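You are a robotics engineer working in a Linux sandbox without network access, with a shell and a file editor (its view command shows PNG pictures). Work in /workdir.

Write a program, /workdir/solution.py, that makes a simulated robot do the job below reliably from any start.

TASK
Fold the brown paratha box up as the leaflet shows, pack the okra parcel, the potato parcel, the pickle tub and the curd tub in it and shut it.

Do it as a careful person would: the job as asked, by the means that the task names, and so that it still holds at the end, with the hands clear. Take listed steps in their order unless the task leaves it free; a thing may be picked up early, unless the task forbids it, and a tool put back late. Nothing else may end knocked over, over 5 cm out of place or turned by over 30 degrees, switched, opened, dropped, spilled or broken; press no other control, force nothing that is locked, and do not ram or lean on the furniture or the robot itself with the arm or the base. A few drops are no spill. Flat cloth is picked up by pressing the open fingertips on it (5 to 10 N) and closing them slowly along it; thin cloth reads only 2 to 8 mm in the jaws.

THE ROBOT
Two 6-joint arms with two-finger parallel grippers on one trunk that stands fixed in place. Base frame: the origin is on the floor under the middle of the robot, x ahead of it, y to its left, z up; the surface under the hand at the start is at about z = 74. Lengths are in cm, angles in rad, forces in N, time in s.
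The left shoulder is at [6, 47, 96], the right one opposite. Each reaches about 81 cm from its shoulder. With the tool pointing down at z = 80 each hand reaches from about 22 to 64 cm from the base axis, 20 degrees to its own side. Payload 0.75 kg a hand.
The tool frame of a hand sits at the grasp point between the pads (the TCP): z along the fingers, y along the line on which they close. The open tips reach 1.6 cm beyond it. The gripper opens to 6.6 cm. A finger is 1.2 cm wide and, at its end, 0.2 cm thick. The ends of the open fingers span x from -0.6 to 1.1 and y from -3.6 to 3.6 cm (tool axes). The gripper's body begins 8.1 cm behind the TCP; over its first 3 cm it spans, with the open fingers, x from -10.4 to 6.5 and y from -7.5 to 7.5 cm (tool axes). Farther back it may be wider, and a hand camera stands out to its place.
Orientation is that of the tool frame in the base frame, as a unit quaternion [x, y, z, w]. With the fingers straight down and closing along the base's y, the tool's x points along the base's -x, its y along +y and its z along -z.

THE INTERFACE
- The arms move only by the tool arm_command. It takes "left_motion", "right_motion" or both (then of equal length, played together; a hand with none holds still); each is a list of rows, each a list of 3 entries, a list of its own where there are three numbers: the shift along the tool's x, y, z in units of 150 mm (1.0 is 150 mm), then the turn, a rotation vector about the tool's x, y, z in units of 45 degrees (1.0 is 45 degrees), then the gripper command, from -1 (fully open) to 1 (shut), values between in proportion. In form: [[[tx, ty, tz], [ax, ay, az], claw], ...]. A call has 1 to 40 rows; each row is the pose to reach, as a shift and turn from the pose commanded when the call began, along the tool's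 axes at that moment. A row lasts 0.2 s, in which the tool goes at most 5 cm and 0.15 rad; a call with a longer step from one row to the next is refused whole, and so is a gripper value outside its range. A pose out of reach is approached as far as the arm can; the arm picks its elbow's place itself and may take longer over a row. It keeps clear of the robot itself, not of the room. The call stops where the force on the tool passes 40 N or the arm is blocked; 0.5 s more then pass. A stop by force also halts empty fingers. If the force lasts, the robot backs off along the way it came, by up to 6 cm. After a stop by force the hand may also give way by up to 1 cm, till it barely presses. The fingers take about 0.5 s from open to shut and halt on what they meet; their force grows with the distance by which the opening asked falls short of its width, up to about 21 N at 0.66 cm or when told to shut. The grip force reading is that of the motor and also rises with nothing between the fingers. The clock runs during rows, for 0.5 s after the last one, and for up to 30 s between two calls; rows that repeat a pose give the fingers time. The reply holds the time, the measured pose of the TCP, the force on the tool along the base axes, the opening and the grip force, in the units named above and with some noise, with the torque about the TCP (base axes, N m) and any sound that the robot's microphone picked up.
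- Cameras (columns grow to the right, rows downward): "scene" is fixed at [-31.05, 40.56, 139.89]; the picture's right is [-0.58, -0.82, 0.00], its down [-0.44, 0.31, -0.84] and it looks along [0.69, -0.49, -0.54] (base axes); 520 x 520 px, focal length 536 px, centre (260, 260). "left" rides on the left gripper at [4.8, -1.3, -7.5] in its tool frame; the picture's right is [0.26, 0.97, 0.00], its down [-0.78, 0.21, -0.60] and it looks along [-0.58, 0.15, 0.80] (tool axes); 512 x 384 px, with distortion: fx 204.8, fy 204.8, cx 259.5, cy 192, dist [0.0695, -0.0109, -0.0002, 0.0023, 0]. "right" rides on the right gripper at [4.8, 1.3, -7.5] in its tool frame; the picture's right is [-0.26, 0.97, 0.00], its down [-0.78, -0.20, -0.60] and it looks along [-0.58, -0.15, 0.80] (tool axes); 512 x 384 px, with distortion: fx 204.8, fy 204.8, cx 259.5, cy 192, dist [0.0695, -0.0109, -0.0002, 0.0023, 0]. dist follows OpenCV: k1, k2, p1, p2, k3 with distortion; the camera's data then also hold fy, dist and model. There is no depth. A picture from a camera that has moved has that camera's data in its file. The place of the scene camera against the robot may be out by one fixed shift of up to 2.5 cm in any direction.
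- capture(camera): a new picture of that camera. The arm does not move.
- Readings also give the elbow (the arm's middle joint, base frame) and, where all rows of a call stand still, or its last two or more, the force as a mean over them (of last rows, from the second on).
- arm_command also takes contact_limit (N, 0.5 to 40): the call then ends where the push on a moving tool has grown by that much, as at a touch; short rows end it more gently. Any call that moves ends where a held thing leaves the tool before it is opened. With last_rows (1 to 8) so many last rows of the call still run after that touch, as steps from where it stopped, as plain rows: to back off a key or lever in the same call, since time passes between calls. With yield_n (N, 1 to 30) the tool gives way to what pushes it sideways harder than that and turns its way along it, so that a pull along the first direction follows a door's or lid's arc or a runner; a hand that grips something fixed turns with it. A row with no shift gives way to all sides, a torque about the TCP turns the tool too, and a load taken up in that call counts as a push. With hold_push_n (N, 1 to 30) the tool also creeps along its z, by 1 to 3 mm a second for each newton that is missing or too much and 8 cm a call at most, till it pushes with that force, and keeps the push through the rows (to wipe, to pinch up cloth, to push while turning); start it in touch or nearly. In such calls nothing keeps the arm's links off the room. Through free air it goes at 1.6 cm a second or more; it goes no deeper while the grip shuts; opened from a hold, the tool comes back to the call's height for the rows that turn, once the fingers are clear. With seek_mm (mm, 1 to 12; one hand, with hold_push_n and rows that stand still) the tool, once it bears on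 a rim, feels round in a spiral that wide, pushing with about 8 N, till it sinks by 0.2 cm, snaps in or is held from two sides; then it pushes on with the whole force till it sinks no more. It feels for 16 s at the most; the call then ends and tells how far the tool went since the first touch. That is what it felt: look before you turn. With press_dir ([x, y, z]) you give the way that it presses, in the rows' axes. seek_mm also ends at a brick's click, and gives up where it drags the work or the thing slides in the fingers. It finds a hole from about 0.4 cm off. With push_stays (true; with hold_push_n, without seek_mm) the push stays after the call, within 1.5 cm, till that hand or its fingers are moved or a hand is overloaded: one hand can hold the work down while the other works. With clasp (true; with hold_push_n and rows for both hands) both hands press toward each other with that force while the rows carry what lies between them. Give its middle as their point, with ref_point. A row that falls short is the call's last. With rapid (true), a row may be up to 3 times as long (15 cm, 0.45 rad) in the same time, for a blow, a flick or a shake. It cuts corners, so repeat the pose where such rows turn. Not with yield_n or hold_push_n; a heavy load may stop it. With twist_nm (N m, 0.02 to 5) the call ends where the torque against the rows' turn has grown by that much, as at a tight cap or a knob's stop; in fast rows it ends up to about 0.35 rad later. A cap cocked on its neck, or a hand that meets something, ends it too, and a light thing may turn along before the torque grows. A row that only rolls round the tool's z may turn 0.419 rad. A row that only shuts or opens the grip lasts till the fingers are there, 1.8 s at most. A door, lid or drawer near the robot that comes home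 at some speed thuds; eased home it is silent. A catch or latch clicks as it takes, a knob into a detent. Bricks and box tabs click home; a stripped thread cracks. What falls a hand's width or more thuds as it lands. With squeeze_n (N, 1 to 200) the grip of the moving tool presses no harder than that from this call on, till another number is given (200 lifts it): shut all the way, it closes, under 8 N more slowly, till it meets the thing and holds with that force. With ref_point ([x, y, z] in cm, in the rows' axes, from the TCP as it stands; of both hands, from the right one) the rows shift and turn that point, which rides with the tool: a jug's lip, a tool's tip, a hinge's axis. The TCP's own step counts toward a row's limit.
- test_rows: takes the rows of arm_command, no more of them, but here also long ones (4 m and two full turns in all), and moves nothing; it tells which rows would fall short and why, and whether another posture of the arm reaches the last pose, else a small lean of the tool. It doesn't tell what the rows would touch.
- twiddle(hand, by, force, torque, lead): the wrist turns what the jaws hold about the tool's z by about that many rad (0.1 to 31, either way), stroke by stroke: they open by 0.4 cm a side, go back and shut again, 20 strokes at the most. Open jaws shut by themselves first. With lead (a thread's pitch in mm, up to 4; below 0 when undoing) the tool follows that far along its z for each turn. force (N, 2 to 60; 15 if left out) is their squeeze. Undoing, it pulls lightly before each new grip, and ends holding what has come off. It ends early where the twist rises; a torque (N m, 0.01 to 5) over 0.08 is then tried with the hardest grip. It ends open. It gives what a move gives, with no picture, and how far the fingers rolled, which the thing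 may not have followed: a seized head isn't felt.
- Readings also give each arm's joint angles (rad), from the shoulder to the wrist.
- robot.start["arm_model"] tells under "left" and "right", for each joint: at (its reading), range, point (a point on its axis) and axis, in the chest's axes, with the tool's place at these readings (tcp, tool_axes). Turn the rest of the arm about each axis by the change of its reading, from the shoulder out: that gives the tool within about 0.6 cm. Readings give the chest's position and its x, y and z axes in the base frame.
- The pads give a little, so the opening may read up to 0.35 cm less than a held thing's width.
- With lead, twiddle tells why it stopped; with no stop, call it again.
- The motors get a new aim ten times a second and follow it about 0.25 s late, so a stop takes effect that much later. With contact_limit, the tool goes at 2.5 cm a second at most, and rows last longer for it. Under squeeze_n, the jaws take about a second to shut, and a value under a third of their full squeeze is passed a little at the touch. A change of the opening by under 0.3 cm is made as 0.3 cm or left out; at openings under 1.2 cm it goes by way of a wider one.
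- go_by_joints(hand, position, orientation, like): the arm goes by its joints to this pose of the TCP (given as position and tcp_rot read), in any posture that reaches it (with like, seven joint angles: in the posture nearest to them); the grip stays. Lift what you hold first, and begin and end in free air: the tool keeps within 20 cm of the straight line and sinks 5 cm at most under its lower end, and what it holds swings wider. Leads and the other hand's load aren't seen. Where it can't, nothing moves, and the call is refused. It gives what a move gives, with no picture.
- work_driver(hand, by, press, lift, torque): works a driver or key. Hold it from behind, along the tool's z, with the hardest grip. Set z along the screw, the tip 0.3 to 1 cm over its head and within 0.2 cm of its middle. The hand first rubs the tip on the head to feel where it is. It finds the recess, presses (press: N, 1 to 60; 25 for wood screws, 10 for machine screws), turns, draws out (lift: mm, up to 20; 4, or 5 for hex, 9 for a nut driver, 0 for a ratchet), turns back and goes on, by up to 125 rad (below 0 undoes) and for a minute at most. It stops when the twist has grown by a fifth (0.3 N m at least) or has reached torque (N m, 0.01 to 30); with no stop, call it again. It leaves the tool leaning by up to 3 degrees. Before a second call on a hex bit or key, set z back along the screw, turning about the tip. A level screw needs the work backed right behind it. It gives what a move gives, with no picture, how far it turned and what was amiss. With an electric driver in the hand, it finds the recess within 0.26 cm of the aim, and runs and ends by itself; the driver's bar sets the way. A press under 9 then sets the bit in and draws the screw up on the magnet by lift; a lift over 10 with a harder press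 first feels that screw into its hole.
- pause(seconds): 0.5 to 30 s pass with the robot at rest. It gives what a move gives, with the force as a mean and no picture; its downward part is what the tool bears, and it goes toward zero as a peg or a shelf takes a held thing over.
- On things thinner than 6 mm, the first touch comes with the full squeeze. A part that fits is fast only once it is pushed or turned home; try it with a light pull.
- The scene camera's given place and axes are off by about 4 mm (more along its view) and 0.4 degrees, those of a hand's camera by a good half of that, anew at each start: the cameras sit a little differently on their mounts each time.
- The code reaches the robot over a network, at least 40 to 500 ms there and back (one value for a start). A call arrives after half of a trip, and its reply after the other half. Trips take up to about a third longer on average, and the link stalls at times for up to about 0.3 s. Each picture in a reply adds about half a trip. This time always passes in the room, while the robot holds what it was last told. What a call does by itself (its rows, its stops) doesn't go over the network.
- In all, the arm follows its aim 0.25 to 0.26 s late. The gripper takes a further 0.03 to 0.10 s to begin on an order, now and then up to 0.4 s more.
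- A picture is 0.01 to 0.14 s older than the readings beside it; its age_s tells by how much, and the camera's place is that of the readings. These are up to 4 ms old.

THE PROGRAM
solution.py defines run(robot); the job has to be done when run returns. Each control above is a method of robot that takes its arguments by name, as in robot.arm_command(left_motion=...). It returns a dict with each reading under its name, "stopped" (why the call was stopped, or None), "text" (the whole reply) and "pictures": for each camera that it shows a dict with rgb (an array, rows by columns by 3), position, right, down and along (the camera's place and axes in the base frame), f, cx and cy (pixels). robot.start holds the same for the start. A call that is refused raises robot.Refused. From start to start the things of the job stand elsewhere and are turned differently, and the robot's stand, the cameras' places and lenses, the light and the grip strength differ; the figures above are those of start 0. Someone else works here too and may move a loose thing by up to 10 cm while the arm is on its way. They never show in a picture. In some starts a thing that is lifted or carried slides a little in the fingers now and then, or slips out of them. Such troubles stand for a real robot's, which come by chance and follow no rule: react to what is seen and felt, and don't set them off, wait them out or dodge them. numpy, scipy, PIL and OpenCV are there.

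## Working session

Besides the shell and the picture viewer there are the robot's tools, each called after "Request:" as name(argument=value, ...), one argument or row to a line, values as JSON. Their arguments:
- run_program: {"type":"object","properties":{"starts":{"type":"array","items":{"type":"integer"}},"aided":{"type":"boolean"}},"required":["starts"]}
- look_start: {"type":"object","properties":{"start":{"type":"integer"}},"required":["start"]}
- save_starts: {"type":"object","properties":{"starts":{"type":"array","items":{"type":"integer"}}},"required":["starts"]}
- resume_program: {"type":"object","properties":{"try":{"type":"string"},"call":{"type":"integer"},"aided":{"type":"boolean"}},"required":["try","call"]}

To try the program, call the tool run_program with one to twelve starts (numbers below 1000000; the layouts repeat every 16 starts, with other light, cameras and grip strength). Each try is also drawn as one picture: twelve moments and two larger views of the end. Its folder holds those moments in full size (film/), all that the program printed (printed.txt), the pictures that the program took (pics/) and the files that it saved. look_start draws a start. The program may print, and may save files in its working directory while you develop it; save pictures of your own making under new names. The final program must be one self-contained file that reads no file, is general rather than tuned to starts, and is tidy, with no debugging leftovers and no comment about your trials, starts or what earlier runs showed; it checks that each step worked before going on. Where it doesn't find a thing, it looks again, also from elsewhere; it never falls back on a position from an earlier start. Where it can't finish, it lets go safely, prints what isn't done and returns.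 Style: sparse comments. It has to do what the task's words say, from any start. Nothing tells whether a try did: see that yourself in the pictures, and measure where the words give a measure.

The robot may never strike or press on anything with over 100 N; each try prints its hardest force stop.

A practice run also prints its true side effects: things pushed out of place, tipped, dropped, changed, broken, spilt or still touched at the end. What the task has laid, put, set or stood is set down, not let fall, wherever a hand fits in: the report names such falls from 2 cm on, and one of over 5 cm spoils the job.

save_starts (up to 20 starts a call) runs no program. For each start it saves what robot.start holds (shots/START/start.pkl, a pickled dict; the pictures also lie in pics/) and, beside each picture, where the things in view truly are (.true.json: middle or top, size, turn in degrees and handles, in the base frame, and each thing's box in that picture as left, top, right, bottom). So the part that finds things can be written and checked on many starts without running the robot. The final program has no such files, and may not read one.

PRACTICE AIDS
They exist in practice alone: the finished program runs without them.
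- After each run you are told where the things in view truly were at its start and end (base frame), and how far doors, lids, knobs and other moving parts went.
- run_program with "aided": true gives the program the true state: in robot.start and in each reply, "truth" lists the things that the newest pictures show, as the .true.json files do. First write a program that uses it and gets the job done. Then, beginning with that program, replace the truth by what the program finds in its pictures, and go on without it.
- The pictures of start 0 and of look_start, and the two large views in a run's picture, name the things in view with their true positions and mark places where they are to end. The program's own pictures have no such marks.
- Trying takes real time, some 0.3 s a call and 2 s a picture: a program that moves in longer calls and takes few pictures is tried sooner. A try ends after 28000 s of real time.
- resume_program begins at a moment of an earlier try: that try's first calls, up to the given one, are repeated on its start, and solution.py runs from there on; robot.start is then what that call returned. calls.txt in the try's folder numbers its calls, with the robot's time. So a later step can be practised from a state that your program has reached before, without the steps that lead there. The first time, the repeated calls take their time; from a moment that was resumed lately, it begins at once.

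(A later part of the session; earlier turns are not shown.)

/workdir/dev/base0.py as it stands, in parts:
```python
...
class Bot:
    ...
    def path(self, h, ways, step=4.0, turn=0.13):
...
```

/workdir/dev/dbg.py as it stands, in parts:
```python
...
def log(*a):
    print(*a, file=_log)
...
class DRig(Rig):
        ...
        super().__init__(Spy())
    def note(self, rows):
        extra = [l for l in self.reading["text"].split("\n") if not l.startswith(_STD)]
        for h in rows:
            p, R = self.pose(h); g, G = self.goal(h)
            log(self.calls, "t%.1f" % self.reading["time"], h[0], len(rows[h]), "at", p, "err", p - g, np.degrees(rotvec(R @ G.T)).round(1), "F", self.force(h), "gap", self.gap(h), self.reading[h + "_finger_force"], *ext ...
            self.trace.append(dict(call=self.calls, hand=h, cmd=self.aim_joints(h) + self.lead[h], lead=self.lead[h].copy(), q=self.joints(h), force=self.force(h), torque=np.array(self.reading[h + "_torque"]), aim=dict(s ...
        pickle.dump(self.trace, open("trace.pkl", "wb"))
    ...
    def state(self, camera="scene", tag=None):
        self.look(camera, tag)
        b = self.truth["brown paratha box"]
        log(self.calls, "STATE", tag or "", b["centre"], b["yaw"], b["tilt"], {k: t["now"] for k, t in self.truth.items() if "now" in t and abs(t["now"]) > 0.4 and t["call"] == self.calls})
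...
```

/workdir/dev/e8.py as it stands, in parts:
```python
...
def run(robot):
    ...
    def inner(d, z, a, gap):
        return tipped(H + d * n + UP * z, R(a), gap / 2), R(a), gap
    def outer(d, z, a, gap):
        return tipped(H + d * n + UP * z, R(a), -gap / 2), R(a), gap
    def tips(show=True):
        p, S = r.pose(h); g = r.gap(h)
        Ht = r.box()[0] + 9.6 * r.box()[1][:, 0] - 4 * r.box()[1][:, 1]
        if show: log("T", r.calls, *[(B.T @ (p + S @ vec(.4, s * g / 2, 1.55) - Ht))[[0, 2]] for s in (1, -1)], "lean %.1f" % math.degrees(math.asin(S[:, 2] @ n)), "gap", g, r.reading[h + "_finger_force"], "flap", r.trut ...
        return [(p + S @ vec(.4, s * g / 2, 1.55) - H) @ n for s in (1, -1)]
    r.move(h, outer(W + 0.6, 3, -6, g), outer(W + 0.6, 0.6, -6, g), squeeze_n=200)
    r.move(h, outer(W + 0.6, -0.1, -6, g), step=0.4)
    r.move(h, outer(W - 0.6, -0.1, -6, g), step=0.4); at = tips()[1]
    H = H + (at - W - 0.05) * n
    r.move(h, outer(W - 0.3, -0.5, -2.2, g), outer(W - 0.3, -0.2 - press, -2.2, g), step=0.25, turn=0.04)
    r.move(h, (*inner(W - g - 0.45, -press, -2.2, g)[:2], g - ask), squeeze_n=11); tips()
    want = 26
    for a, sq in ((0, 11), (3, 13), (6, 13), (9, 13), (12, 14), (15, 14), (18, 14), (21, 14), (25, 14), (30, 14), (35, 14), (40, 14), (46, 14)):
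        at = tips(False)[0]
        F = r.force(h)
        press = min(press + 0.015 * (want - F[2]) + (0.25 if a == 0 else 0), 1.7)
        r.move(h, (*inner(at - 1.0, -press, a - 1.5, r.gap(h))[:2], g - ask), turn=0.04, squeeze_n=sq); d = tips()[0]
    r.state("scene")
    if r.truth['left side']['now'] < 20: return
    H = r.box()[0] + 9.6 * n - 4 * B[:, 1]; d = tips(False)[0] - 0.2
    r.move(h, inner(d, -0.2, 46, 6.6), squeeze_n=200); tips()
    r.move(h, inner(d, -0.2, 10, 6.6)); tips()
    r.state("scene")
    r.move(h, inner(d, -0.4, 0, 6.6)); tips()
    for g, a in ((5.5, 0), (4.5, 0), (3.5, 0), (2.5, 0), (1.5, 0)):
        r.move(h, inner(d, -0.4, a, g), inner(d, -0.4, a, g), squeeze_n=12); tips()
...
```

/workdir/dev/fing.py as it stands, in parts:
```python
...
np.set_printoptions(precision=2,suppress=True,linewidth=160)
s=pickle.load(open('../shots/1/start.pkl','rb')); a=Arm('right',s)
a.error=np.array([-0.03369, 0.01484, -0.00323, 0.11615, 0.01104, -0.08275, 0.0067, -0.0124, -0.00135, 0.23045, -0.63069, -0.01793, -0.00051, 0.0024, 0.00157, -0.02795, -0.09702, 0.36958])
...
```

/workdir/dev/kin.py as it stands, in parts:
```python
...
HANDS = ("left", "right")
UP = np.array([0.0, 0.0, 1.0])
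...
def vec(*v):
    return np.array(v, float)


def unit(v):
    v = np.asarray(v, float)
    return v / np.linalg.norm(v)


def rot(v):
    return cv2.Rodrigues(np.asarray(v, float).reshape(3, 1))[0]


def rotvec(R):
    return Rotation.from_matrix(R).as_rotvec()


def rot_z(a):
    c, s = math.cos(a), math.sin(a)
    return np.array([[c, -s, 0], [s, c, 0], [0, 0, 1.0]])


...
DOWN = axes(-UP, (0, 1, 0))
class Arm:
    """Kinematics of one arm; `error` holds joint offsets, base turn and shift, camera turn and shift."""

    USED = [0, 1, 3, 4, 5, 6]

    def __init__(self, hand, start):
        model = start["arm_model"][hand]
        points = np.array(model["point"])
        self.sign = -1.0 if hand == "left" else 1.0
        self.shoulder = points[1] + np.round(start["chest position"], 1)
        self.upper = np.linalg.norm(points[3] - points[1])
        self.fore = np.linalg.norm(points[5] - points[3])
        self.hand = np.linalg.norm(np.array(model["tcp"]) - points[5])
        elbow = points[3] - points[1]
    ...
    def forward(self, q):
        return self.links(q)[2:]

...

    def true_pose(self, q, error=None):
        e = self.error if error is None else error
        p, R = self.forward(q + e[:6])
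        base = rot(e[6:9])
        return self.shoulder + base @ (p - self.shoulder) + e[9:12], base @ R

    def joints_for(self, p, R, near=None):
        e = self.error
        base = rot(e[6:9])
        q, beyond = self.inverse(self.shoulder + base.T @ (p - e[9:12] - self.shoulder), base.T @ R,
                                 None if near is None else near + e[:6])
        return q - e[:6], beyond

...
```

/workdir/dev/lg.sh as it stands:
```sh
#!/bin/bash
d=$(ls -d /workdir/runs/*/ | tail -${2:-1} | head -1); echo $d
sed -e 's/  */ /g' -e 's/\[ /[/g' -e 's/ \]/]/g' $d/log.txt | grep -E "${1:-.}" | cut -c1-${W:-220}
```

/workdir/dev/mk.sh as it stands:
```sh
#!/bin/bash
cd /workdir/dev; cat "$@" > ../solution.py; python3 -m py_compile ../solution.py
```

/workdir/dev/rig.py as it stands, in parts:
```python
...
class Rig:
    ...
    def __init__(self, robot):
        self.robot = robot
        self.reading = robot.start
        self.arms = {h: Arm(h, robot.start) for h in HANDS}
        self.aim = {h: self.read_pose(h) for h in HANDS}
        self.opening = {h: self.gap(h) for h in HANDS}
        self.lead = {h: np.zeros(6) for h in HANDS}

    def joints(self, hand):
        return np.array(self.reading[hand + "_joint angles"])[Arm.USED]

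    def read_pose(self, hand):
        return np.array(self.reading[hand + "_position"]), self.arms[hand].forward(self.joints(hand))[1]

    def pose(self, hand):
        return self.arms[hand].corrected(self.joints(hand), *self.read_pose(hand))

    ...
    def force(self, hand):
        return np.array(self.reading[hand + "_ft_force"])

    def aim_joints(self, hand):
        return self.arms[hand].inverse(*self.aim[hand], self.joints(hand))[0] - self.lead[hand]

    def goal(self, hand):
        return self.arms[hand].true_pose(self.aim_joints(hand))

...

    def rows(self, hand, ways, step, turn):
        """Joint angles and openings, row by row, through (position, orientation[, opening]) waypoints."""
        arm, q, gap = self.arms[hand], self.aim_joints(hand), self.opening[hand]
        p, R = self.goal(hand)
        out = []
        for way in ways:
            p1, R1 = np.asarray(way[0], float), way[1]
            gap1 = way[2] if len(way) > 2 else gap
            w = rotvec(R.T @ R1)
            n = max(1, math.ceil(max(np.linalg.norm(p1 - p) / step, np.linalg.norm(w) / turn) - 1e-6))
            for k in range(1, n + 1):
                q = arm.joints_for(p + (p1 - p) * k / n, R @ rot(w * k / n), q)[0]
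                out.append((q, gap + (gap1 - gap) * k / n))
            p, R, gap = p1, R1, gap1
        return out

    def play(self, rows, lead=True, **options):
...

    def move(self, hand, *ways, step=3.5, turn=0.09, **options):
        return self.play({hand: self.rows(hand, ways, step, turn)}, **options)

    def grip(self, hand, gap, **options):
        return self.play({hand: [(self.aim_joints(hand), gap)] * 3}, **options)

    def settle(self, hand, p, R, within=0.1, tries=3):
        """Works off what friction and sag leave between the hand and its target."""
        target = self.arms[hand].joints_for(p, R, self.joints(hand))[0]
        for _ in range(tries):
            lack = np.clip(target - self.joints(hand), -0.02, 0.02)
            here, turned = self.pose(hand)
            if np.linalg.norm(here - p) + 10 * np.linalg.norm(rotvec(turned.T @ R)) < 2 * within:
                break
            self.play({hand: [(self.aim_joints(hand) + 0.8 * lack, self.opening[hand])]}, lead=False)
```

Request:
run_program(
  starts=[1],
  aided=true,
)

```text
start 1: the program ran to its end; ended at 28 s after 21 calls; force stops 0; side effects: order box is still touched; picture: runs/018_start1/film.png
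truly, at the start (base frame, cm): brown paratha box middle [32.5, -30.1, 74.1], turned -174.0 degrees; okra parcel middle [46.1, 9.1, 75.6], turned 133.0 degrees; brown paratha box inside top [32.5, -30.2, 74.2], turned -174.0 degrees; potato parcel middle [41.4, 14.1, 75.6], turned 135.0 degrees; pickle tub middle [37.4, 0.5, 75.8], turned 134.0 degrees; curd tub middle [32.4, 5.7, 75.8], turned 134.0 degrees; brown paratha box left side middle [44.7, -28.9, 74.1], turned to 0.0 degrees (shut 90.0, open 0.0); brown paratha box front wall middle [31.2, -17.6, 74.1], turned to -0.0 degrees (shut 90.0, open 0.0); brown paratha box left front ear middle [43.3, -16.3, 74.1], turned to -0.0 degrees (shut 90.0, open 0.0); brown paratha box wall top middle [30.9, -14.8, 74.1], turned to -0.0 degrees (shut 90.0, open 0.0); brown paratha box inner wall middle [30.6, -12.0, 74.1], turned to -0.0 degrees (shut 90.0, open 0.0); brown paratha box back wall middle [33.8, -42.6, 74.1], turned to -0.0 degrees (shut 90.0, open 0.0); brown paratha box right side middle [20.4, -31.4, 74.1], turned to 0.0 degrees (shut 90.0, open 0.0); brown paratha box left back ear middle [45.9, -41.3, 74.1], turned to 0.0 degrees (shut 90.0, open 0.0); order tray middle [40.3, 8.3, 74.6], turned 134.0 degrees; leaflet middle [65.2, -33.4, 87.3], turned -88.0 degrees
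truly, at the end (base frame, cm): brown paratha box middle [32.7, -30.1, 74.1], turned -173.0 degrees; okra parcel middle [46.1, 9.1, 75.6], turned 133.0 degrees; brown paratha box inside top [32.7, -30.2, 74.2], turned -173.0 degrees; potato parcel middle [41.4, 14.1, 75.6], turned 135.0 degrees; pickle tub middle [37.4, 0.5, 75.8], turned 134.0 degrees; curd tub middle [32.4, 5.7, 75.8], turned 134.0 degrees; brown paratha box left side middle [44.8, -28.7, 74.2], turned to 3.3 degrees (shut 90.0, open 0.0); brown paratha box left back ear middle [46.2, -41.1, 74.2], turned to 0.1 degrees (shut 90.0, open 0.0); brown paratha box back wall middle [34.1, -42.6, 74.1], turned to 0.2 degrees (shut 90.0, open 0.0); brown paratha box left front ear middle [43.3, -16.1, 74.2], turned to 0.0 degrees (shut 90.0, open 0.0); brown paratha box front wall middle [31.2, -17.6, 74.1], turned to 0.1 degrees (shut 90.0, open 0.0); brown paratha box wall top middle [30.9, -14.8, 74.1], turned to -0.0 degrees (shut 90.0, open 0.0); brown paratha box left lid wing middle [46.9, -53.8, 74.1], turned to 0.0 degrees (shut 90.0, open 0.0); leaflet middle [65.2, -33.4, 87.3], turned -88.0 degrees; brown paratha box right back ear middle [22.0, -43.9, 74.1], turned to 0.1 degrees (shut 90.0, open 0.0); brown paratha box lid middle [35.6, -54.7, 74.1], turned to -0.2 degrees (shut 90.0, open 0.0)
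truly, parts that move: brown paratha box left side turns from 90 (shut) to 0 (open) degrees: 0 at the start, 0 to 20.3 on the way, 3.3 at the end; brown paratha box front wall turns from 90 (shut) to 0 (open) degrees: -0 at the start, -0 to 0.1 on the way, 0.1 at the end; brown paratha box left front ear turns from 90 (shut) to 0 (open) degrees: -0 at the start, -0 to -0 on the way, 0 at the end; brown paratha box wall top turns from 90 (shut) to 0 (open) degrees: -0 at the start, -0 to -0 on the way, -0 at the end; brown paratha box inner wall turns from 90 (shut) to 0 (open) degrees: -0 at the start, -0 to -0 on the way, -0 at the end; brown paratha box back wall turns from 90 (shut) to 0 (open) degrees: -0 at the start, -0 to 0.2 on the way, 0.2 at the end; brown paratha box right side turns from 90 (shut) to 0 (open) degrees: 0 at the start, 0 to 0 on the way, 0 at the end; brown paratha box left back ear turns from 90 (shut) to 0 (open) degrees: 0 at the start, 0 to 0.1 on the way, 0.1 at the end
```

```bash
cd /workdir; dev/lg.sh '^T|==|STATE'
```

```text
/workdir/runs/018_start1/
T 5 [-1.05 0.58] [5.26 0.] lean -5.2 gap 6.34 0.4 flap -0.0 err [0.41 0.05 0.06] 0 [32.3, -30.2] [4.5 1.6 1.6]
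T 7 [-0.97 0.15] [5.24 0.01] lean -1.4 gap 6.21 9.2 flap 0.2 err [0.5 0.1 0.95] 0 [32.3, -30.2] [-3.5 -1.5 24.6]
T 8 [-0.97 0.16] [5.24 0.18] lean 0.2 gap 6.21 9.4 flap 2.2 err [0.94 0.16 1.27] 0 [32.3, -30.2] [2.1 0. 17.]
T 9 [-0.97 0.17] [5.2 0.52] lean 3.3 gap 6.18 12.7 flap 5.8 err [0.92 0.15 1.42] 0 [32.3, -30.2] [1. -1.1 20.6]
T 10 [-0.97 0.18] [5.17 0.85] lean 6.3 gap 6.18 12.0 flap 9.6 err [0.94 0.14 1.51] 0 [32.3, -30.2] [-1.6 -1.9 20.7]
T 11 [-0.94 0.14] [5.11 1.17] lean 9.6 gap 6.14 11.2 flap 13.4 err [0.93 0.13 1.56] 0 [32.3, -30.2] [-3.8 -3. 24.6]
T 12 [-0.96 0.16] [5. 1.5] lean 12.6 gap 6.11 12.4 flap 17.1 err [0.88 0.13 1.6] 0 [32.3, -30.2] [-3.9 -2.5 27.4]
T 13 [-0.94 0.18] [4.95 1.8] lean 15.4 gap 6.11 11.4 flap 20.3 err [0.94 0.17 1.59] 0 [32.3, -30.1] [-4.2 -2.7 24.1]
T 14 [-0.9 0.18] [3.99 1.79] lean 18.2 gap 5.15 1.1 flap 3.3 err [0.7 0.18 1.46] 0 [32.5, -30.1] [-8. -3.2 25.4]
T 15 [-0.91 0.18] [3.86 2.05] lean 21.5 gap 5.12 0.0 flap 3.3 err [0.88 0.22 1.59] 0 [32.5, -30.1] [-8.8 -5.3 27.]
T 16 [-0.99 0.18] [3.6 2.39] lean 25.7 gap 5.09 0.2 flap 3.3 err [0.9 0.2 1.59] 0 [32.6, -30.1] [-11.7 -5.5 28.]
T 17 [-0.97 0.2] [3.41 2.79] lean 30.6 gap 5.09 0.1 flap 3.3 err [0.9 0.27 1.57] 0 [32.6, -30.1] [-7.9 -3.8 20.9]
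T 18 [-0.94 0.19] [3.14 3.12] lean 35.7 gap 5.02 0.0 flap 3.3 err [0.87 0.27 1.6] 0 [32.6, -30.1] [-12.2 -6.8 33.]
T 19 [-1.07 0.2] [2.69 3.47] lean 41.0 gap 4.99 0.1 flap 3.3 err [0.87 0.29 1.51] 0 [32.7, -30.1] [-11.3 -5.2 33.6]
T 20 [-1.03 0.18] [2.34 3.82] lean 47.2 gap 4.96 0.1 flap 3.3 err [0.86 0.32 1.36] 0 [32.7, -30.1] [-7.7 -3.4 26.]
21 STATE [32.7, -30.1, 74.1] -173.0 0 {'left side': 3.3}
```

```bash
cd /workdir; cat > dev/e9.py <<'E'
def run(robot):
    r = DRig(robot); h = "right"
    rng = np.random.default_rng(0)
    r.move("left", ((25, 30, 105), DOWN))
    for p, S in (((30, -3, 0), DOWN), ((42, -60, 0), rot_z(-0.3) @ DOWN)):
        p = vec(*p)
        r.move(h, (p + UP * 95, S, 0.3), (p + UP * 80, S))
        r.move(h, (p + UP * 72, S), contact_limit=12, step=0.4)
        p = r.pose(h)[0]
        out = unit((p - r.arms[h].shoulder) * (1, 1, 0)); side = np.cross(UP, out)
        for k in range(36):
            F = r.force(h)
            dz = rng.uniform(0.3, 1.6)
            here = r.pose(h)[0]
            g = here - UP * dz + out * (-0.75 * dz + rng.uniform(-0.6, 0.6) * dz) + side * rng.uniform(-0.6, 0.6) * dz
            q = r.arms[h].joints_for(g, S, r.joints(h))[0]
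            q0 = r.aim_joints(h)
            r.play({h: [((q + q0) / 2, 0.3), (q, 0.3), (q, 0.3), (q, 0.3), (q, 0.3)]}, lead=False)
        r.move(h, (p + UP * 15, S))
E
dev/mk.sh kin.py rig.py dbg.py e9.py
```

```text
(no output)
```

Request:
run_program(
  starts=[1,4],
)

```text
start 1: the program ran to its end; ended at 141 s after 79 calls; force stops 0; side effects: none; picture: runs/019_start1/film.png
truly, at the start (base frame, cm): brown paratha box middle [32.5, -30.1, 74.1], turned -174.0 degrees; okra parcel middle [46.1, 9.1, 75.6], turned 133.0 degrees; brown paratha box inside top [32.5, -30.2, 74.2], turned -174.0 degrees; potato parcel middle [41.4, 14.1, 75.6], turned 135.0 degrees; pickle tub middle [37.4, 0.5, 75.8], turned 134.0 degrees; curd tub middle [32.4, 5.7, 75.8], turned 134.0 degrees; brown paratha box left side middle [44.7, -28.9, 74.1], turned to 0.0 degrees (shut 90.0, open 0.0); brown paratha box front wall middle [31.2, -17.6, 74.1], turned to -0.0 degrees (shut 90.0, open 0.0); brown paratha box left front ear middle [43.3, -16.3, 74.1], turned to -0.0 degrees (shut 90.0, open 0.0); brown paratha box wall top middle [30.9, -14.8, 74.1], turned to -0.0 degrees (shut 90.0, open 0.0); brown paratha box inner wall middle [30.6, -12.0, 74.1], turned to -0.0 degrees (shut 90.0, open 0.0); brown paratha box back wall middle [33.8, -42.6, 74.1], turned to -0.0 degrees (shut 90.0, open 0.0); brown paratha box right side middle [20.4, -31.4, 74.1], turned to 0.0 degrees (shut 90.0, open 0.0); brown paratha box left back ear middle [45.9, -41.3, 74.1], turned to 0.0 degrees (shut 90.0, open 0.0); order tray middle [40.3, 8.3, 74.6], turned 134.0 degrees; leaflet middle [65.2, -33.4, 87.3], turned -88.0 degrees
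truly, at the end (base frame, cm): brown paratha box middle [32.4, -30.0, 74.1], turned -174.0 degrees; okra parcel middle [46.1, 9.1, 75.6], turned 133.0 degrees; brown paratha box inside top [32.4, -30.1, 74.2], turned -174.0 degrees; potato parcel middle [41.4, 14.1, 75.6], turned 135.0 degrees; pickle tub middle [37.4, 0.5, 75.8], turned 134.0 degrees; curd tub middle [32.4, 5.7, 75.8], turned 134.0 degrees; brown paratha box left lid wing middle [46.3, -53.9, 74.1], turned to 0.3 degrees (shut 90.0, open 0.0); brown paratha box lid middle [34.9, -54.7, 74.1], turned to 0.0 degrees (shut 90.0, open 0.0); brown paratha box lid flap middle [36.1, -66.4, 74.1], turned to 0.3 degrees (shut 90.0, open 0.0); brown paratha box left back ear middle [45.8, -41.2, 74.1], turned to 0.0 degrees (shut 90.0, open 0.0); brown paratha box right lid wing middle [23.7, -56.2, 74.1], turned to 0.1 degrees (shut 90.0, open 0.0); brown paratha box back wall middle [33.7, -42.5, 74.1], turned to -0.0 degrees (shut 90.0, open 0.0); brown paratha box left side middle [44.6, -28.8, 74.1], turned to 0.0 degrees (shut 90.0, open 0.0); leaflet middle [65.2, -33.4, 87.3], turned -88.0 degrees; order tray middle [40.3, 8.3, 74.6], turned 134.0 degrees
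truly, parts that move: brown paratha box left side turns from 90 (shut) to 0 (open) degrees: 0 at the start, 0 to 0 on the way, 0 at the end; brown paratha box front wall turns from 90 (shut) to 0 (open) degrees: -0 at the start, -0 to -0 on the way, -0 at the end; brown paratha box left front ear turns from 90 (shut) to 0 (open) degrees: -0 at the start, -0 to -0 on the way, -0 at the end; brown paratha box wall top turns from 90 (shut) to 0 (open) degrees: -0 at the start, -0 to -0 on the way, -0 at the end; brown paratha box inner wall turns from 90 (shut) to 0 (open) degrees: -0 at the start, -0 to -0 on the way, -0 at the end; brown paratha box back wall turns from 90 (shut) to 0 (open) degrees: -0 at the start, -0.1 to -0 on the way, -0 at the end; brown paratha box right side turns from 90 (shut) to 0 (open) degrees: 0 at the start, 0 to 0 on the way, 0 at the end; brown paratha box left back ear turns from 90 (shut) to 0 (open) degrees: 0 at the start, 0 to 0 on the way, 0 at the end

start 4: the program ran to its end; ended at 171 s after 79 calls; force stops 0; side effects: none; picture: runs/019_start4/film.png
truly, at the start (base frame, cm): brown paratha box middle [43.6, -25.6, 74.1], turned 175.0 degrees; okra parcel middle [63.8, 14.5, 75.6], turned 148.0 degrees; brown paratha box inside top [43.6, -25.7, 74.2], turned 175.0 degrees; potato parcel middle [58.0, 18.1, 75.6], turned 149.0 degrees; pickle tub middle [57.6, 3.9, 75.8], turned 149.0 degrees; curd tub middle [51.4, 7.7, 75.8], turned 149.0 degrees; brown paratha box right side middle [31.4, -24.5, 74.1], turned to 0.0 degrees (shut 90.0, open 0.0); brown paratha box right front ear middle [32.6, -11.9, 74.1], turned to -0.0 degrees (shut 90.0, open 0.0); brown paratha box front wall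 middle [44.7, -13.1, 74.1], turned to -0.0 degrees (shut 90.0, open 0.0); brown paratha box wall top middle [45.0, -10.3, 74.1], turned to -0.0 degrees (shut 90.0, open 0.0); brown paratha box inner wall middle [45.2, -7.5, 74.1], turned to -0.0 degrees (shut 90.0, open 0.0); order tray middle [58.4, 12.2, 74.6], turned 149.0 degrees; brown paratha box right back ear middle [30.3, -37.0, 74.1], turned to 0.0 degrees (shut 90.0, open 0.0); brown paratha box back wall middle [42.5, -38.1, 74.1], turned to -0.0 degrees (shut 90.0, open 0.0); brown paratha box left side middle [55.8, -26.7, 74.1], turned to 0.0 degrees (shut 90.0, open 0.0); brown paratha box left front ear middle [56.9, -14.1, 74.1], turned to -0.0 degrees (shut 90.0, open 0.0)
truly, at the end (base frame, cm): brown paratha box middle [43.5, -25.5, 74.1], turned 174.0 degrees; okra parcel middle [63.8, 14.5, 75.6], turned 148.0 degrees; brown paratha box inside top [43.4, -25.7, 74.2], turned 174.0 degrees; potato parcel middle [58.0, 18.1, 75.6], turned 149.0 degrees; pickle tub middle [57.6, 3.9, 75.8], turned 149.0 degrees; curd tub middle [51.4, 7.7, 75.8], turned 149.0 degrees; brown paratha box lid flap middle [39.9, -61.9, 74.1], turned to 0.3 degrees (shut 90.0, open 0.0); brown paratha box lid middle [41.0, -50.2, 74.1], turned to 0.0 degrees (shut 90.0, open 0.0); brown paratha box left lid wing middle [52.3, -51.7, 74.1], turned to 0.2 degrees (shut 90.0, open 0.0); brown paratha box right lid wing middle [29.7, -49.5, 74.1], turned to 0.2 degrees (shut 90.0, open 0.0); brown paratha box back wall middle [42.2, -38.0, 74.1], turned to -0.0 degrees (shut 90.0, open 0.0); brown paratha box left back ear middle [54.4, -39.2, 74.1], turned to 0.0 degrees (shut 90.0, open 0.0); brown paratha box right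 back ear middle [30.1, -36.8, 74.1], turned to 0.0 degrees (shut 90.0, open 0.0); brown paratha box left side middle [55.6, -26.7, 74.1], turned to 0.0 degrees (shut 90.0, open 0.0); brown paratha box right side middle [31.3, -24.4, 74.1], turned to 0.0 degrees (shut 90.0, open 0.0)
truly, parts that move: brown paratha box right side turns from 90 (shut) to 0 (open) degrees: 0 at the start, 0 to 0 on the way, 0 at the end; brown paratha box right front ear turns from 90 (shut) to 0 (open) degrees: -0 at the start, -0 to -0 on the way, -0 at the end; brown paratha box front wall turns from 90 (shut) to 0 (open) degrees: -0 at the start, -0 to -0 on the way, -0 at the end; brown paratha box wall top turns from 90 (shut) to 0 (open) degrees: -0 at the start, -0 to -0 on the way, -0 at the end; brown paratha box inner wall turns from 90 (shut) to 0 (open) degrees: -0 at the start, -0 to -0 on the way, -0 at the end; brown paratha box right back ear turns from 90 (shut) to 0 (open) degrees: 0 at the start, 0 to 0 on the way, 0 at the end; brown paratha box back wall turns from 90 (shut) to 0 (open) degrees: -0 at the start, -0 to -0 on the way, -0 at the end; brown paratha box left side turns from 90 (shut) to 0 (open) degrees: 0 at the start, 0 to 0 on the way, 0 at the end
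```

```bash
cd /workdir; cat > dev/t2.py <<'E'
import pickle, sys, numpy as np, glob
sys.path.insert(0,'dev')
from kin import *
import matplotlib; matplotlib.use('Agg'); import matplotlib.pyplot as plt
E
python3 -c "import matplotlib" ; cat > dev/t2.py <<'E'
import pickle, sys, numpy as np, glob
sys.path.insert(0,'dev')
from kin import *
np.set_printoptions(precision=3, suppress=True, linewidth=200)
start=pickle.load(open('shots/1/start.pkl','rb'))
arm=Arm('right',start)
def jac(q):
    p,R=arm.forward(q); J=np.zeros((6,6))
    for i in range(6):
        d=np.zeros(6); d[i]=1e-5
        p1,R1=arm.forward(q+d); J[:3,i]=(p1-p)/1e-5/100; J[3:,i]=rotvec(R1@R.T)/1e-5
    return J
img=np.full((600,1500,3),255,np.uint8)
for row,f in enumerate(sorted(glob.glob('runs/*/trace.pkl'))[-2:]):
    tr=pickle.load(open(f,'rb'))
    A=[];T=[]
    for t in tr:
        if t['hand']!='right': continue
        tau=jac(t['q']).T@np.r_[t['force'],t['torque']]
        A.append(t['q']-t['cmd']);T.append(tau)
    A=np.array(A);T=np.array(T)
    print(f,len(A))
    for i in range(6):
        k,b=np.polyfit(A[:,i],T[:,i],1); k2,b2=np.polyfit(T[:,i],A[:,i],1); print(i,round(k,1),round(1/k2,1),round(b,2),round(np.std(T[:,i]-k*A[:,i]-b),2),np.ptp(A[:,i]).round(3),np.ptp(T[:,i]).round(2))
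        if i<5:
            sx=np.abs(A[:,i]).max(); sy=np.abs(T[:,i]).max()
            P=np.c_[150+300*i+140*A[:,i]/sx,150+300*row-140*T[:,i]/sy].astype(int)
            cv2.line(img,(300*i,150+300*row),(300*i+290,150+300*row),(0,0,0)); cv2.line(img,(300*i+150,300*row),(300*i+150,290+300*row),(0,0,0))
            for j,p in enumerate(P):
                up = j>0 and A[j,i]>A[j-1,i]
                cv2.circle(img,tuple(map(int,p)),3,(0,0,255) if up else (255,0,0),-1)
            cv2.putText(img,'%.3f %.1f'%(sx,sy),(300*i,300*row+15),0,0.5,(0,0,0))
cv2.imwrite('v/m.png',img)
E
python3 dev/t2.py
```

```text
runs/019_start1/trace.pkl 78
0 59.6 71.3 -0.07 0.22 0.034 2.53
1 56.6 613.9 -4.02 2.95 0.135 12.51
2 192.7 238.0 -1.23 1.09 0.055 9.16
3 4.8 176.9 -0.01 0.18 0.047 0.79
4 15.1 311.6 0.34 1.17 0.137 5.83
5 1.8 9.5 0.02 0.03 0.047 0.19
runs/019_start4/trace.pkl 78
0 59.6 76.6 0.03 0.28 0.036 2.89
1 54.6 598.7 -4.16 2.92 0.132 12.73
2 177.3 230.6 -1.11 1.22 0.059 9.35
3 6.8 211.8 0.01 0.2 0.033 1.04
4 15.0 360.0 0.07 1.17 0.121 6.02
5 1.7 9.8 -0.0 0.03 0.039 0.21Traceback (most recent call last):
  File "<string>", line 1, in <module>
    import matplotlib
ModuleNotFoundError: No module named 'matplotlib'
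```

View /workdir/v/m.png

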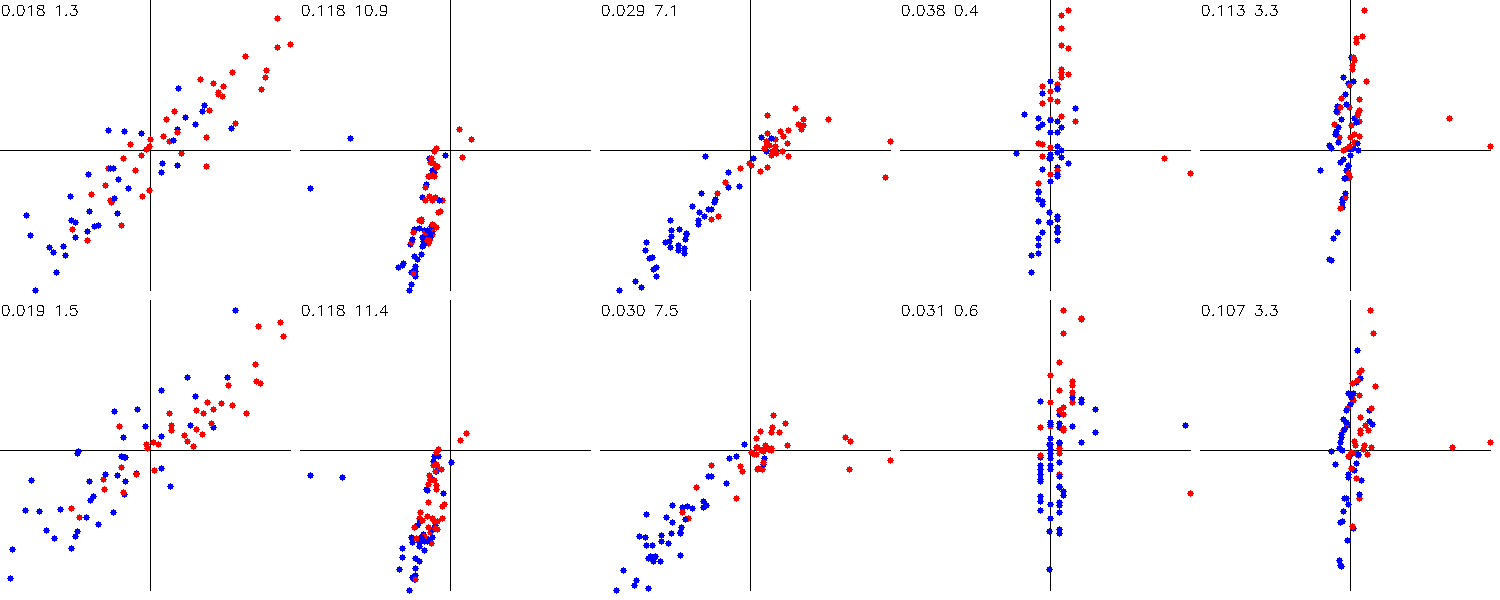

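```bash
cd /workdir; cat >> dev/t2.py <<'E'
print()
for f in sorted(glob.glob('runs/*/trace.pkl'))[-2:]:
    tr=[t for t in pickle.load(open(f,'rb')) if t['hand']=='right']
    for seg in (tr[2:38],tr[41:77]):
        A=np.array([t['q']-t['cmd'] for t in seg]); T=np.array([jac(t['q']).T@np.r_[t['force'],t['torque']] for t in seg])
        dq=np.diff(np.array([t['q'] for t in seg]),axis=0); dc=np.diff(np.array([t['cmd'] for t in seg]),axis=0)
        out=[]
        for i in range(5):
            X=np.c_[T[1:,i],np.clip(dc[:,i]/0.005,-1,1),np.ones(len(dq))]
            c,res=np.linalg.lstsq(X,A[1:,i],rcond=None)[:2]
            out.append('K%.0f band%.4f b%.4f s%.4f'%(1/c[0],c[1],c[2],np.sqrt(res[0]/len(dq))))
        print(' | '.join(out))
E
python3 dev/t2.py | tail -4; grep -n "stop" runs/019_start1/log.txt | cut -c1-400 | head -3
```

```text
K79 band-0.0014 b0.0008 s0.0033 | K606 band-0.0047 b-0.0109 s0.0035 | K295 band-0.0019 b0.0030 s0.0023 | K177 band3144652496.5651 b0.0018 s0.0014 | K179 band-0.0066 b-0.0063 s0.0037
K73 band-0.0008 b0.0015 s0.0031 | K451 band-0.0030 b-0.0098 s0.0044 | K252 band-0.0007 b0.0025 s0.0019 | K129 band-2349958523.9315 b-0.0011 s0.0020 | K223 band-0.0044 b-0.0036 s0.0030
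K82 band-0.0015 b-0.0000 s0.0032 | K566 band-0.0048 b-0.0080 s0.0036 | K312 band-0.0027 b-0.0019 s0.0027 | K148 band2311790847.3187 b-0.0003 s0.0010 | K192 band-0.0066 b0.0030 s0.0043
K98 band-0.0040 b-0.0013 s0.0035 | K471 band-0.0032 b-0.0099 s0.0048 | K334 band-0.0031 b0.0002 s0.0021 | K122 band6988353131.6552 b0.0034 s0.0015 | K173 band-0.0054 b-0.0007 s0.0041
3:3 t8.7 r 20 at [29.81 -2.95 75.53] err [-0.19  0.05  3.53] [-0.3 -0.1 -0.2] F [-1.7 -3.9 -0.3] gap 0.42 0.2 stopped in row 14 (right hand): the force on the tool changed by as much as was asked; the commanded pose now lies on the row's line, as far along as the tool got 
42:42 t78.8 r 20 at [ 41.62 -59.63  75.84] err [-0.38  0.37  3.84] [1.6 0.3 0.2] F [-0.2 -0.2  8. ] gap 0.42 0.1 stopped in row 11 (right hand): the force on the tool changed by as much as was asked; the commanded pose now lies on the row's line, as far along as the tool got 
```

```bash
cd /workdir; python3 - <<'E'
s=open('dev/kin.py').read()
s=s.replace('''    USED = [0, 1, 3, 4, 5, 6]
''','''    USED = [0, 1, 3, 4, 5, 6]
    STIFFNESS = np.array([7000.0, 43000.0, 24000.0, 12000.0, 16000.0, 3000.0])
''')
s=s.replace('''    def true_pose(self''','''    def give(self, q, force, at):
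        """How far the soft joints must be driven past q to push with this force at a point of the tool."""
        p, R = self.forward(q)
        moved = [self.forward(q + d) for d in 1e-5 * np.eye(6)]
        return np.array([force @ (p1 - p + (R1 - R) @ at) for p1, R1 in moved]) / 1e-5 / self.STIFFNESS

    def true_pose(self''')
open('dev/kin.py','w').write(s)
s=open('dev/rig.py').read()
s=s.replace('''        self.lead = {h: np.zeros(6) for h in HANDS}
''','''        self.lead = {h: np.zeros(6) for h in HANDS}
        self.load = {h: np.zeros(6) for h in HANDS}
''')
s=s.replace("[0] - self.lead[hand]\n","[0] - self.lead[hand] - self.load[hand]\n")
a=s.index("    def rows("); b=s.index("    def note(")
s=s[:a]+'''    def rows(self, hand, ways, step, turn, push=None, at=(0.4, 0, 1.55)):
        """Joint angles, openings and loads, row by row, through (position, orientation[, opening]) waypoints."""
        arm, q, gap = self.arms[hand], self.aim_joints(hand), self.opening[hand]
        p, R = self.goal(hand)
        load = self.load[hand]
        out = []
        for way in ways:
            p1, R1 = np.asarray(way[0], float), way[1]
            gap1 = way[2] if len(way) > 2 else gap
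            w = rotvec(R.T @ R1)
            n = max(1, math.ceil(max(np.linalg.norm(p1 - p) / step, np.linalg.norm(w) / turn) - 1e-6))
            for k in range(1, n + 1):
                q = arm.joints_for(p + (p1 - p) * k / n, R @ rot(w * k / n), q)[0]
                wanted = np.zeros(6) if push is None else arm.give(q, push, np.asarray(at, float))
                load = load + (wanted - load) / (n - k + 1 if way is ways[0] else 1)
                out.append((q, gap + (gap1 - gap) * k / n, load))
            p, R, gap = p1, R1, gap1
        return out

    def play(self, rows, lead=True, **options):
        n = max(len(r) for r in rows.values())
        for first in range(0, n, 40):
            motions, ends = {}, {}
            for hand, mine in rows.items():
                p0, R0 = self.aim[hand]
                last = self.aim_joints(hand) + self.load[hand]
                motions[hand + "_motion"] = []
                for k in range(first, min(n, first + 40)):
                    q, gap, self.load[hand] = mine[min(k, len(mine) - 1)]
                    q = q + self.load[hand]
                    self.lead[hand] = np.clip(self.lead[hand] + 2 * lead * (q - last), -self.FRICTION, self.FRICTION)
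                    last = q
                    p, R = ends[hand] = self.arms[hand].forward(q + self.lead[hand])
                    claw = 1.0 if gap <= 0 else float(np.clip((3.3 - gap) / 3.39, -1, 1))
                    motions[hand + "_motion"].append([(R0.T @ (p - p0) / 15).tolist(),
                                                      (rotvec(R0.T @ R) * 4 / math.pi).tolist(), claw])
                    self.opening[hand] = gap
            self.reading = self.robot.arm_command(**motions, **options)
            self.aim.update(ends)
            self.note(rows)
            short = [h for h in rows if self.reading["stopped"] or h + " hand out of reach" in self.reading["text"]]
            for hand in short:
                self.aim[hand], self.lead[hand], self.load[hand] = self.read_pose(hand), np.zeros(6), np.zeros(6)
            if short:
                return False
        return True

'''+s[b:]
s=s.replace('''    def move(self, hand, *ways, step=3.5, turn=0.09, **options):
        return self.play({hand: self.rows(hand, ways, step, turn)}, **options)''','''    def move(self, hand, *ways, step=3.5, turn=0.09, push=None, at=(0.4, 0, 1.55), **options):
        return self.play({hand: self.rows(hand, ways, step, turn, push, at)}, **options)''')
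s=s.replace("[(self.aim_joints(hand), gap)] * 3","[(self.aim_joints(hand), gap, self.load[hand])] * 3")
s=s.replace("[(self.aim_joints(hand) + 0.8 * lack, self.opening[hand])]","[(self.aim_joints(hand) + 0.8 * lack, self.opening[hand], self.load[hand])]")
open('dev/rig.py','w').write(s)
s=open('dev/dbg.py').read()
s=s.replace("cmd=self.aim_joints(h) + self.lead[h],","cmd=self.aim_joints(h) + self.lead[h] + self.load[h], loads=dict(self.load),")
open('dev/dbg.py','w').write(s)

s=open('dev/e8.py').read()
a=s.index("    r.move(h, outer(W - 0.3, -0.5"); b=s.index('    r.state("scene")')
s=s[:a]+'''    want = -24 * UP - 5 * n
    push = want.copy()
    tip = (0.4, g / 2, 1.55)
    r.move(h, outer(W, 0, -2.2, g), step=0.25, turn=0.04, push=-5 * UP)
    r.move(h, outer(W, 0, -2.2, g), outer(W, 0, -2.2, g), push=-22 * UP, at=(0.4, 1, 1.55)); tips()
    r.grip(h, g - ask, squeeze_n=11); tips()
    for a, sq in ((0, 11), (3, 13), (6, 13), (9, 13), (12, 14), (15, 14), (18, 14), (21, 14), (25, 14), (30, 14), (35, 14), (40, 14), (46, 14)):
        at = tips(False)[0]
        if a: push += 0.4 * (want + r.force(h))
        r.move(h, (*inner(at, 0.17, a, r.gap(h))[:2], g - ask), turn=0.04, squeeze_n=sq, push=push, at=tip); d = tips()[0]; log("T   push", push)
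'''+s[b:]
s=s.replace('"err", p - r.goal(h)[0], ','')
open('dev/e8.py','w').write(s)
E
dev/mk.sh kin.py rig.py dbg.py e8.py
```

```text
(no output)
```

Request:
run_program(
  starts=[1],
  aided=true,
)

```text
start 1: the program ran to its end; ended at 35 s after 22 calls; force stops 0; side effects: order box is still touched; picture: runs/020_start1/film.png
truly, at the start (base frame, cm): brown paratha box middle [32.5, -30.1, 74.1], turned -174.0 degrees; okra parcel middle [46.1, 9.1, 75.6], turned 133.0 degrees; brown paratha box inside top [32.5, -30.2, 74.2], turned -174.0 degrees; potato parcel middle [41.4, 14.1, 75.6], turned 135.0 degrees; pickle tub middle [37.4, 0.5, 75.8], turned 134.0 degrees; curd tub middle [32.4, 5.7, 75.8], turned 134.0 degrees; brown paratha box left side middle [44.7, -28.9, 74.1], turned to 0.0 degrees (shut 90.0, open 0.0); brown paratha box front wall middle [31.2, -17.6, 74.1], turned to -0.0 degrees (shut 90.0, open 0.0); brown paratha box left front ear middle [43.3, -16.3, 74.1], turned to -0.0 degrees (shut 90.0, open 0.0); brown paratha box wall top middle [30.9, -14.8, 74.1], turned to -0.0 degrees (shut 90.0, open 0.0); brown paratha box inner wall middle [30.6, -12.0, 74.1], turned to -0.0 degrees (shut 90.0, open 0.0); brown paratha box back wall middle [33.8, -42.6, 74.1], turned to -0.0 degrees (shut 90.0, open 0.0); brown paratha box right side middle [20.4, -31.4, 74.1], turned to 0.0 degrees (shut 90.0, open 0.0); brown paratha box left back ear middle [45.9, -41.3, 74.1], turned to 0.0 degrees (shut 90.0, open 0.0); order tray middle [40.3, 8.3, 74.6], turned 134.0 degrees; leaflet middle [65.2, -33.4, 87.3], turned -88.0 degrees
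truly, at the end (base frame, cm): brown paratha box middle [32.1, -30.2, 74.1], turned -174.0 degrees; okra parcel middle [46.1, 9.1, 75.6], turned 133.0 degrees; brown paratha box inside top [32.1, -30.3, 74.2], turned -174.0 degrees; potato parcel middle [41.4, 14.1, 75.6], turned 135.0 degrees; pickle tub middle [37.4, 0.5, 75.8], turned 134.0 degrees; curd tub middle [32.4, 5.7, 75.8], turned 134.0 degrees; brown paratha box left side middle [44.2, -28.9, 74.5], turned to 8.7 degrees (shut 90.0, open 0.0); brown paratha box left back ear middle [45.4, -41.4, 74.5], turned to 0.1 degrees (shut 90.0, open 0.0); brown paratha box back wall middle [33.3, -42.7, 74.1], turned to 0.2 degrees (shut 90.0, open 0.0); brown paratha box left front ear middle [42.9, -16.4, 74.5], turned to -0.0 degrees (shut 90.0, open 0.0); brown paratha box front wall middle [30.8, -17.7, 74.1], turned to 0.0 degrees (shut 90.0, open 0.0); brown paratha box wall top middle [30.5, -14.8, 74.1], turned to -0.0 degrees (shut 90.0, open 0.0); brown paratha box left lid wing middle [45.9, -54.0, 74.1], turned to 0.0 degrees (shut 90.0, open 0.0); leaflet middle [65.2, -33.4, 87.3], turned -88.0 degrees; brown paratha box lid middle [34.6, -54.8, 74.1], turned to -0.2 degrees (shut 90.0, open 0.0); brown paratha box inner wall middle [30.2, -12.1, 74.1], turned to -0.0 degrees (shut 90.0, open 0.0)
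truly, parts that move: brown paratha box left side turns from 90 (shut) to 0 (open) degrees: 0 at the start, 0 to 27.4 on the way, 8.7 at the end; brown paratha box front wall turns from 90 (shut) to 0 (open) degrees: -0 at the start, -0 to 0.1 on the way, 0 at the end; brown paratha box left front ear turns from 90 (shut) to 0 (open) degrees: -0 at the start, -0 to -0 on the way, -0 at the end; brown paratha box wall top turns from 90 (shut) to 0 (open) degrees: -0 at the start, -0 to -0 on the way, -0 at the end; brown paratha box inner wall turns from 90 (shut) to 0 (open) degrees: -0 at the start, -0 to -0 on the way, -0 at the end; brown paratha box back wall turns from 90 (shut) to 0 (open) degrees: -0 at the start, -0 to 0.2 on the way, 0.2 at the end; brown paratha box right side turns from 90 (shut) to 0 (open) degrees: 0 at the start, 0 to 0 on the way, -0 at the end; brown paratha box left back ear turns from 90 (shut) to 0 (open) degrees: 0 at the start, 0 to 0.1 on the way, 0.1 at the end
```

```bash
cd /workdir; dev/lg.sh '^T|==|STATE|stopped' | sed -z 's/\nT push/ push/g'
```

```text
/workdir/runs/020_start1/
T 5 [-1.06 0.57] [5.26 0.01] lean -5.0 gap 6.34 0.6 flap -0.0 0 [32.3, -30.2] [4.9 1.9 -0.2]
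T 7 [-1.06 0.19] [5.23 -0.01] lean -1.8 gap 6.3 0.0 flap 0.0 0 [32.3, -30.2] [0.6 0.4 17.5]
T 8 [-0.96 0.18] [5.22 -0.01] lean -1.8 gap 6.18 9.5 flap 0.0 0 [32.3, -30.2] [2.8 0.3 19.4]
T 9 [-0.99 0.18] [5.15 0.21] lean 0.3 gap 6.14 9.5 flap 2.5 0 [32.3, -30.2] [9.3 1.4 12.9] push [-4.97 -0.52 -24.]
T 10 [-0.9 0.17] [5.23 0.51] lean 3.2 gap 6.14 13.1 flap 5.9 0 [32.2, -30.2] [8.6 1.6 14.4] push [-3.24 -0.17 -28.44]
T 11 [-0.92 0.16] [5.15 0.83] lean 6.3 gap 6.11 11.8 flap 9.8 0 [32.2, -30.2] [8.9 1.9 15.3] push [-1.79 0.26 -32.28]
T 12 [-0.92 0.18] [5.11 1.17] lean 9.3 gap 6.11 11.5 flap 13.3 0 [32.2, -30.2] [7.7 0.4 18.5] push [-0.22 0.81 -35.76]
T 13 [-0.94 0.19] [5. 1.52] lean 12.6 gap 6.08 13.2 flap 17.2 0 [32.2, -30.2] [5.3 1.1 18.6] push [0.87 0.76 -37.96]
T 14 [-0.95 0.2] [4.89 1.79] lean 15.3 gap 6.05 12.0 flap 20.6 0 [32.2, -30.2] [7.6 3. 18.9] push [1. 0.99 -40.12]
T 15 [-0.97 0.19] [4.75 2.08] lean 18.3 gap 6.02 12.5 flap 24.1 0 [32.2, -30.2] [6.1 0.7 19.8] push [2.05 1.98 -42.16]
T 16 [-0.96 0.21] [4.62 2.36] lean 21.1 gap 5.98 10.8 flap 27.4 0 [32.2, -30.2] [5.7 1.5 21.] push [2.5 2.05 -43.84]
T 17 [-0.83 0.22] [3.97 2.43] lean 24.7 gap 5.28 0.1 flap 8.7 0 [32.2, -30.2] [5.7 1.3 15.5] push [2.8 2.44 -45.04]
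T 18 [-0.86 0.22] [3.68 2.8] lean 29.6 gap 5.22 0.0 flap 8.7 0 [32.1, -30.2] [9.3 2.8 16.] push [3.09 2.76 -48.44]
T 19 [-0.94 0.21] [3.35 3.19] lean 34.8 gap 5.22 0.0 flap 8.7 0 [32.1, -30.2] [7.2 2.1 21.] push [4.82 3.67 -51.64]
T 20 [-0.96 0.22] [3.01 3.54] lean 39.9 gap 5.18 0.0 flap 8.7 0 [32.1, -30.2] [6.6 2. 27.5] push [5.71 4.3 -52.84]
T 21 [-0.98 0.19] [2.65 3.88] lean 45.5 gap 5.18 0.1 flap 8.7 0 [32.1, -30.2] [6.8 2. 25.1] push [6.36 4.89 -51.44]
22 STATE [32.1, -30.2, 74.1] -174.0 0 {'left side': 8.7}
```

```bash
cd /workdir; cat > dev/t3.py <<'E'
import pickle, sys, numpy as np, glob
sys.path.insert(0,'dev')
from kin import *
np.set_printoptions(precision=1, suppress=True, linewidth=200)
start=pickle.load(open('shots/1/start.pkl','rb'))
arm=Arm('right',start)
def jac(q):
    p,R=arm.forward(q); J=np.zeros((6,6))
    for i in range(6):
        d=np.zeros(6); d[i]=1e-5
        p1,R1=arm.forward(q+d); J[:3,i]=(p1-p)/1e-5/100; J[3:,i]=rotvec(R1@R.T)/1e-5
    return J
tr=[t for t in pickle.load(open(sys.argv[1]+'/trace.pkl','rb')) if t['hand']=='right']
last=tr[0]['q']
for t in tr:
    tau=jac(t['q']).T@np.r_[t['force'],t['torque']]
    I=[0,1,2,4]
    print(t['call'],'dq',((t['q']-last)*1000)[I].round(),'q-cmd',((t['q']-t['cmd'])*1000)[I].round(),'lead',(t['lead']*1000)[I].round(),'tau',tau[I]); last=t['q']
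E
python3 dev/t3.py runs/020_start1 | sed -e 's/  */ /g'
```

```text
3 dq [0. 0. 0. 0.] q-cmd [ 5. -11. -7. 1.] lead [ -4. 10. 0. -11.] tau [ 0.2 -0.4 -0.3 0. ]
4 dq [ 0. 17. 3. -17.] q-cmd [ 5. -10. -4. 0.] lead [ -4. 10. 0. -11.] tau [-0.3 -0.5 -0.2 0.1]
5 dq [ 7. -26. 51. -27.] q-cmd [ -3. 10. -15. 2.] lead [ 4. -10. 8. -11.] tau [-0. -0.9 -2. -0.9]
6 dq [ 9. -23. 58. -89.] q-cmd [-1. 5. -7. 1.] lead [ 4. -10. 8. -11.] tau [ 0.2 -1.8 -1.9 -0.7]
7 dq [0. 0. 0. 0.] q-cmd [ -1. -31. -20. 3.] lead [ 4. 10. 8. -11.] tau [ 0. -7.7 -4.1 -0.4]
8 dq [ 0. 0. 0. -1.] q-cmd [ -1. -31. -20. 2.] lead [ 4. 10. 8. -11.] tau [-0.4 -8.4 -4.8 -0.3]
9 dq [ 5. -21. 35. -49.] q-cmd [ -8. -18. -27. 1.] lead [ 4. -10. 8. -11.] tau [-0.9 -6.7 -6. -1.4]
10 dq [ 5. -26. 47. -70.] q-cmd [ -9. -19. -31. 5.] lead [ 4. -10. 8. -11.] tau [-0.8 -7.1 -6.1 -1.3]
11 dq [ 7. -26. 52. -78.] q-cmd [-10. -23. -27. -0.] lead [ 4. -10. 8. -11.] tau [-0.7 -7.5 -6.6 -1.5]
12 dq [ 13. -23. 44. -69.] q-cmd [ -5. -24. -32. 4.] lead [ 4. -10. 8. -11.] tau [-1.1 -8.3 -6.4 -1.2]
13 dq [ 7. -22. 50. -80.] q-cmd [ -5. -27. -28. -5.] lead [ 4. -10. 8. -11.] tau [-0.5 -8.2 -6. -1.3]
14 dq [ 10. -18. 42. -64.] q-cmd [ -6. -28. -33. 0.] lead [ 4. -10. 8. -11.] tau [-0.1 -8.7 -7.2 -1.8]
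15 dq [ 9. -16. 44. -72.] q-cmd [-10. -29. -33. -3.] lead [ 4. -10. 8. -11.] tau [-0.8 -8.6 -6.4 -1.3]
16 dq [ 10. -12. 40. -58.] q-cmd [-10. -29. -37. 2.] lead [ 4. -10. 8. -11.] tau [-0.4 -9. -6.8 -1.3]
17 dq [ 16. -10. 56. -64.] q-cmd [-11. -27. -35. 1.] lead [ 4. -10. 8. -11.] tau [-0.5 -7. -5.7 -0.3]
18 dq [26. -7. 66. 24.] q-cmd [ -8. -33. -40. -0.] lead [ 4. -9. 8. 11.] tau [-0.6 -7.9 -7.6 1.6]
19 dq [ 26. 3. 59. 108.] q-cmd [ -6. -44. -41. 10.] lead [ 4. 0. 8. 11.] tau [-0.5 -9.3 -7.6 2.9]
20 dq [ 23. 16. 55. 135.] q-cmd [ -9. -53. -38. 15.] lead [ 4. 10. 8. 11.] tau [ -0.5 -11.6 -8.4 4.2]
21 dq [ 28. 33. 50. 167.] q-cmd [-13. -55. -36. 8.] lead [ 4. 10. 8. 11.] tau [ -0.6 -10.8 -7.8 4.5]
```

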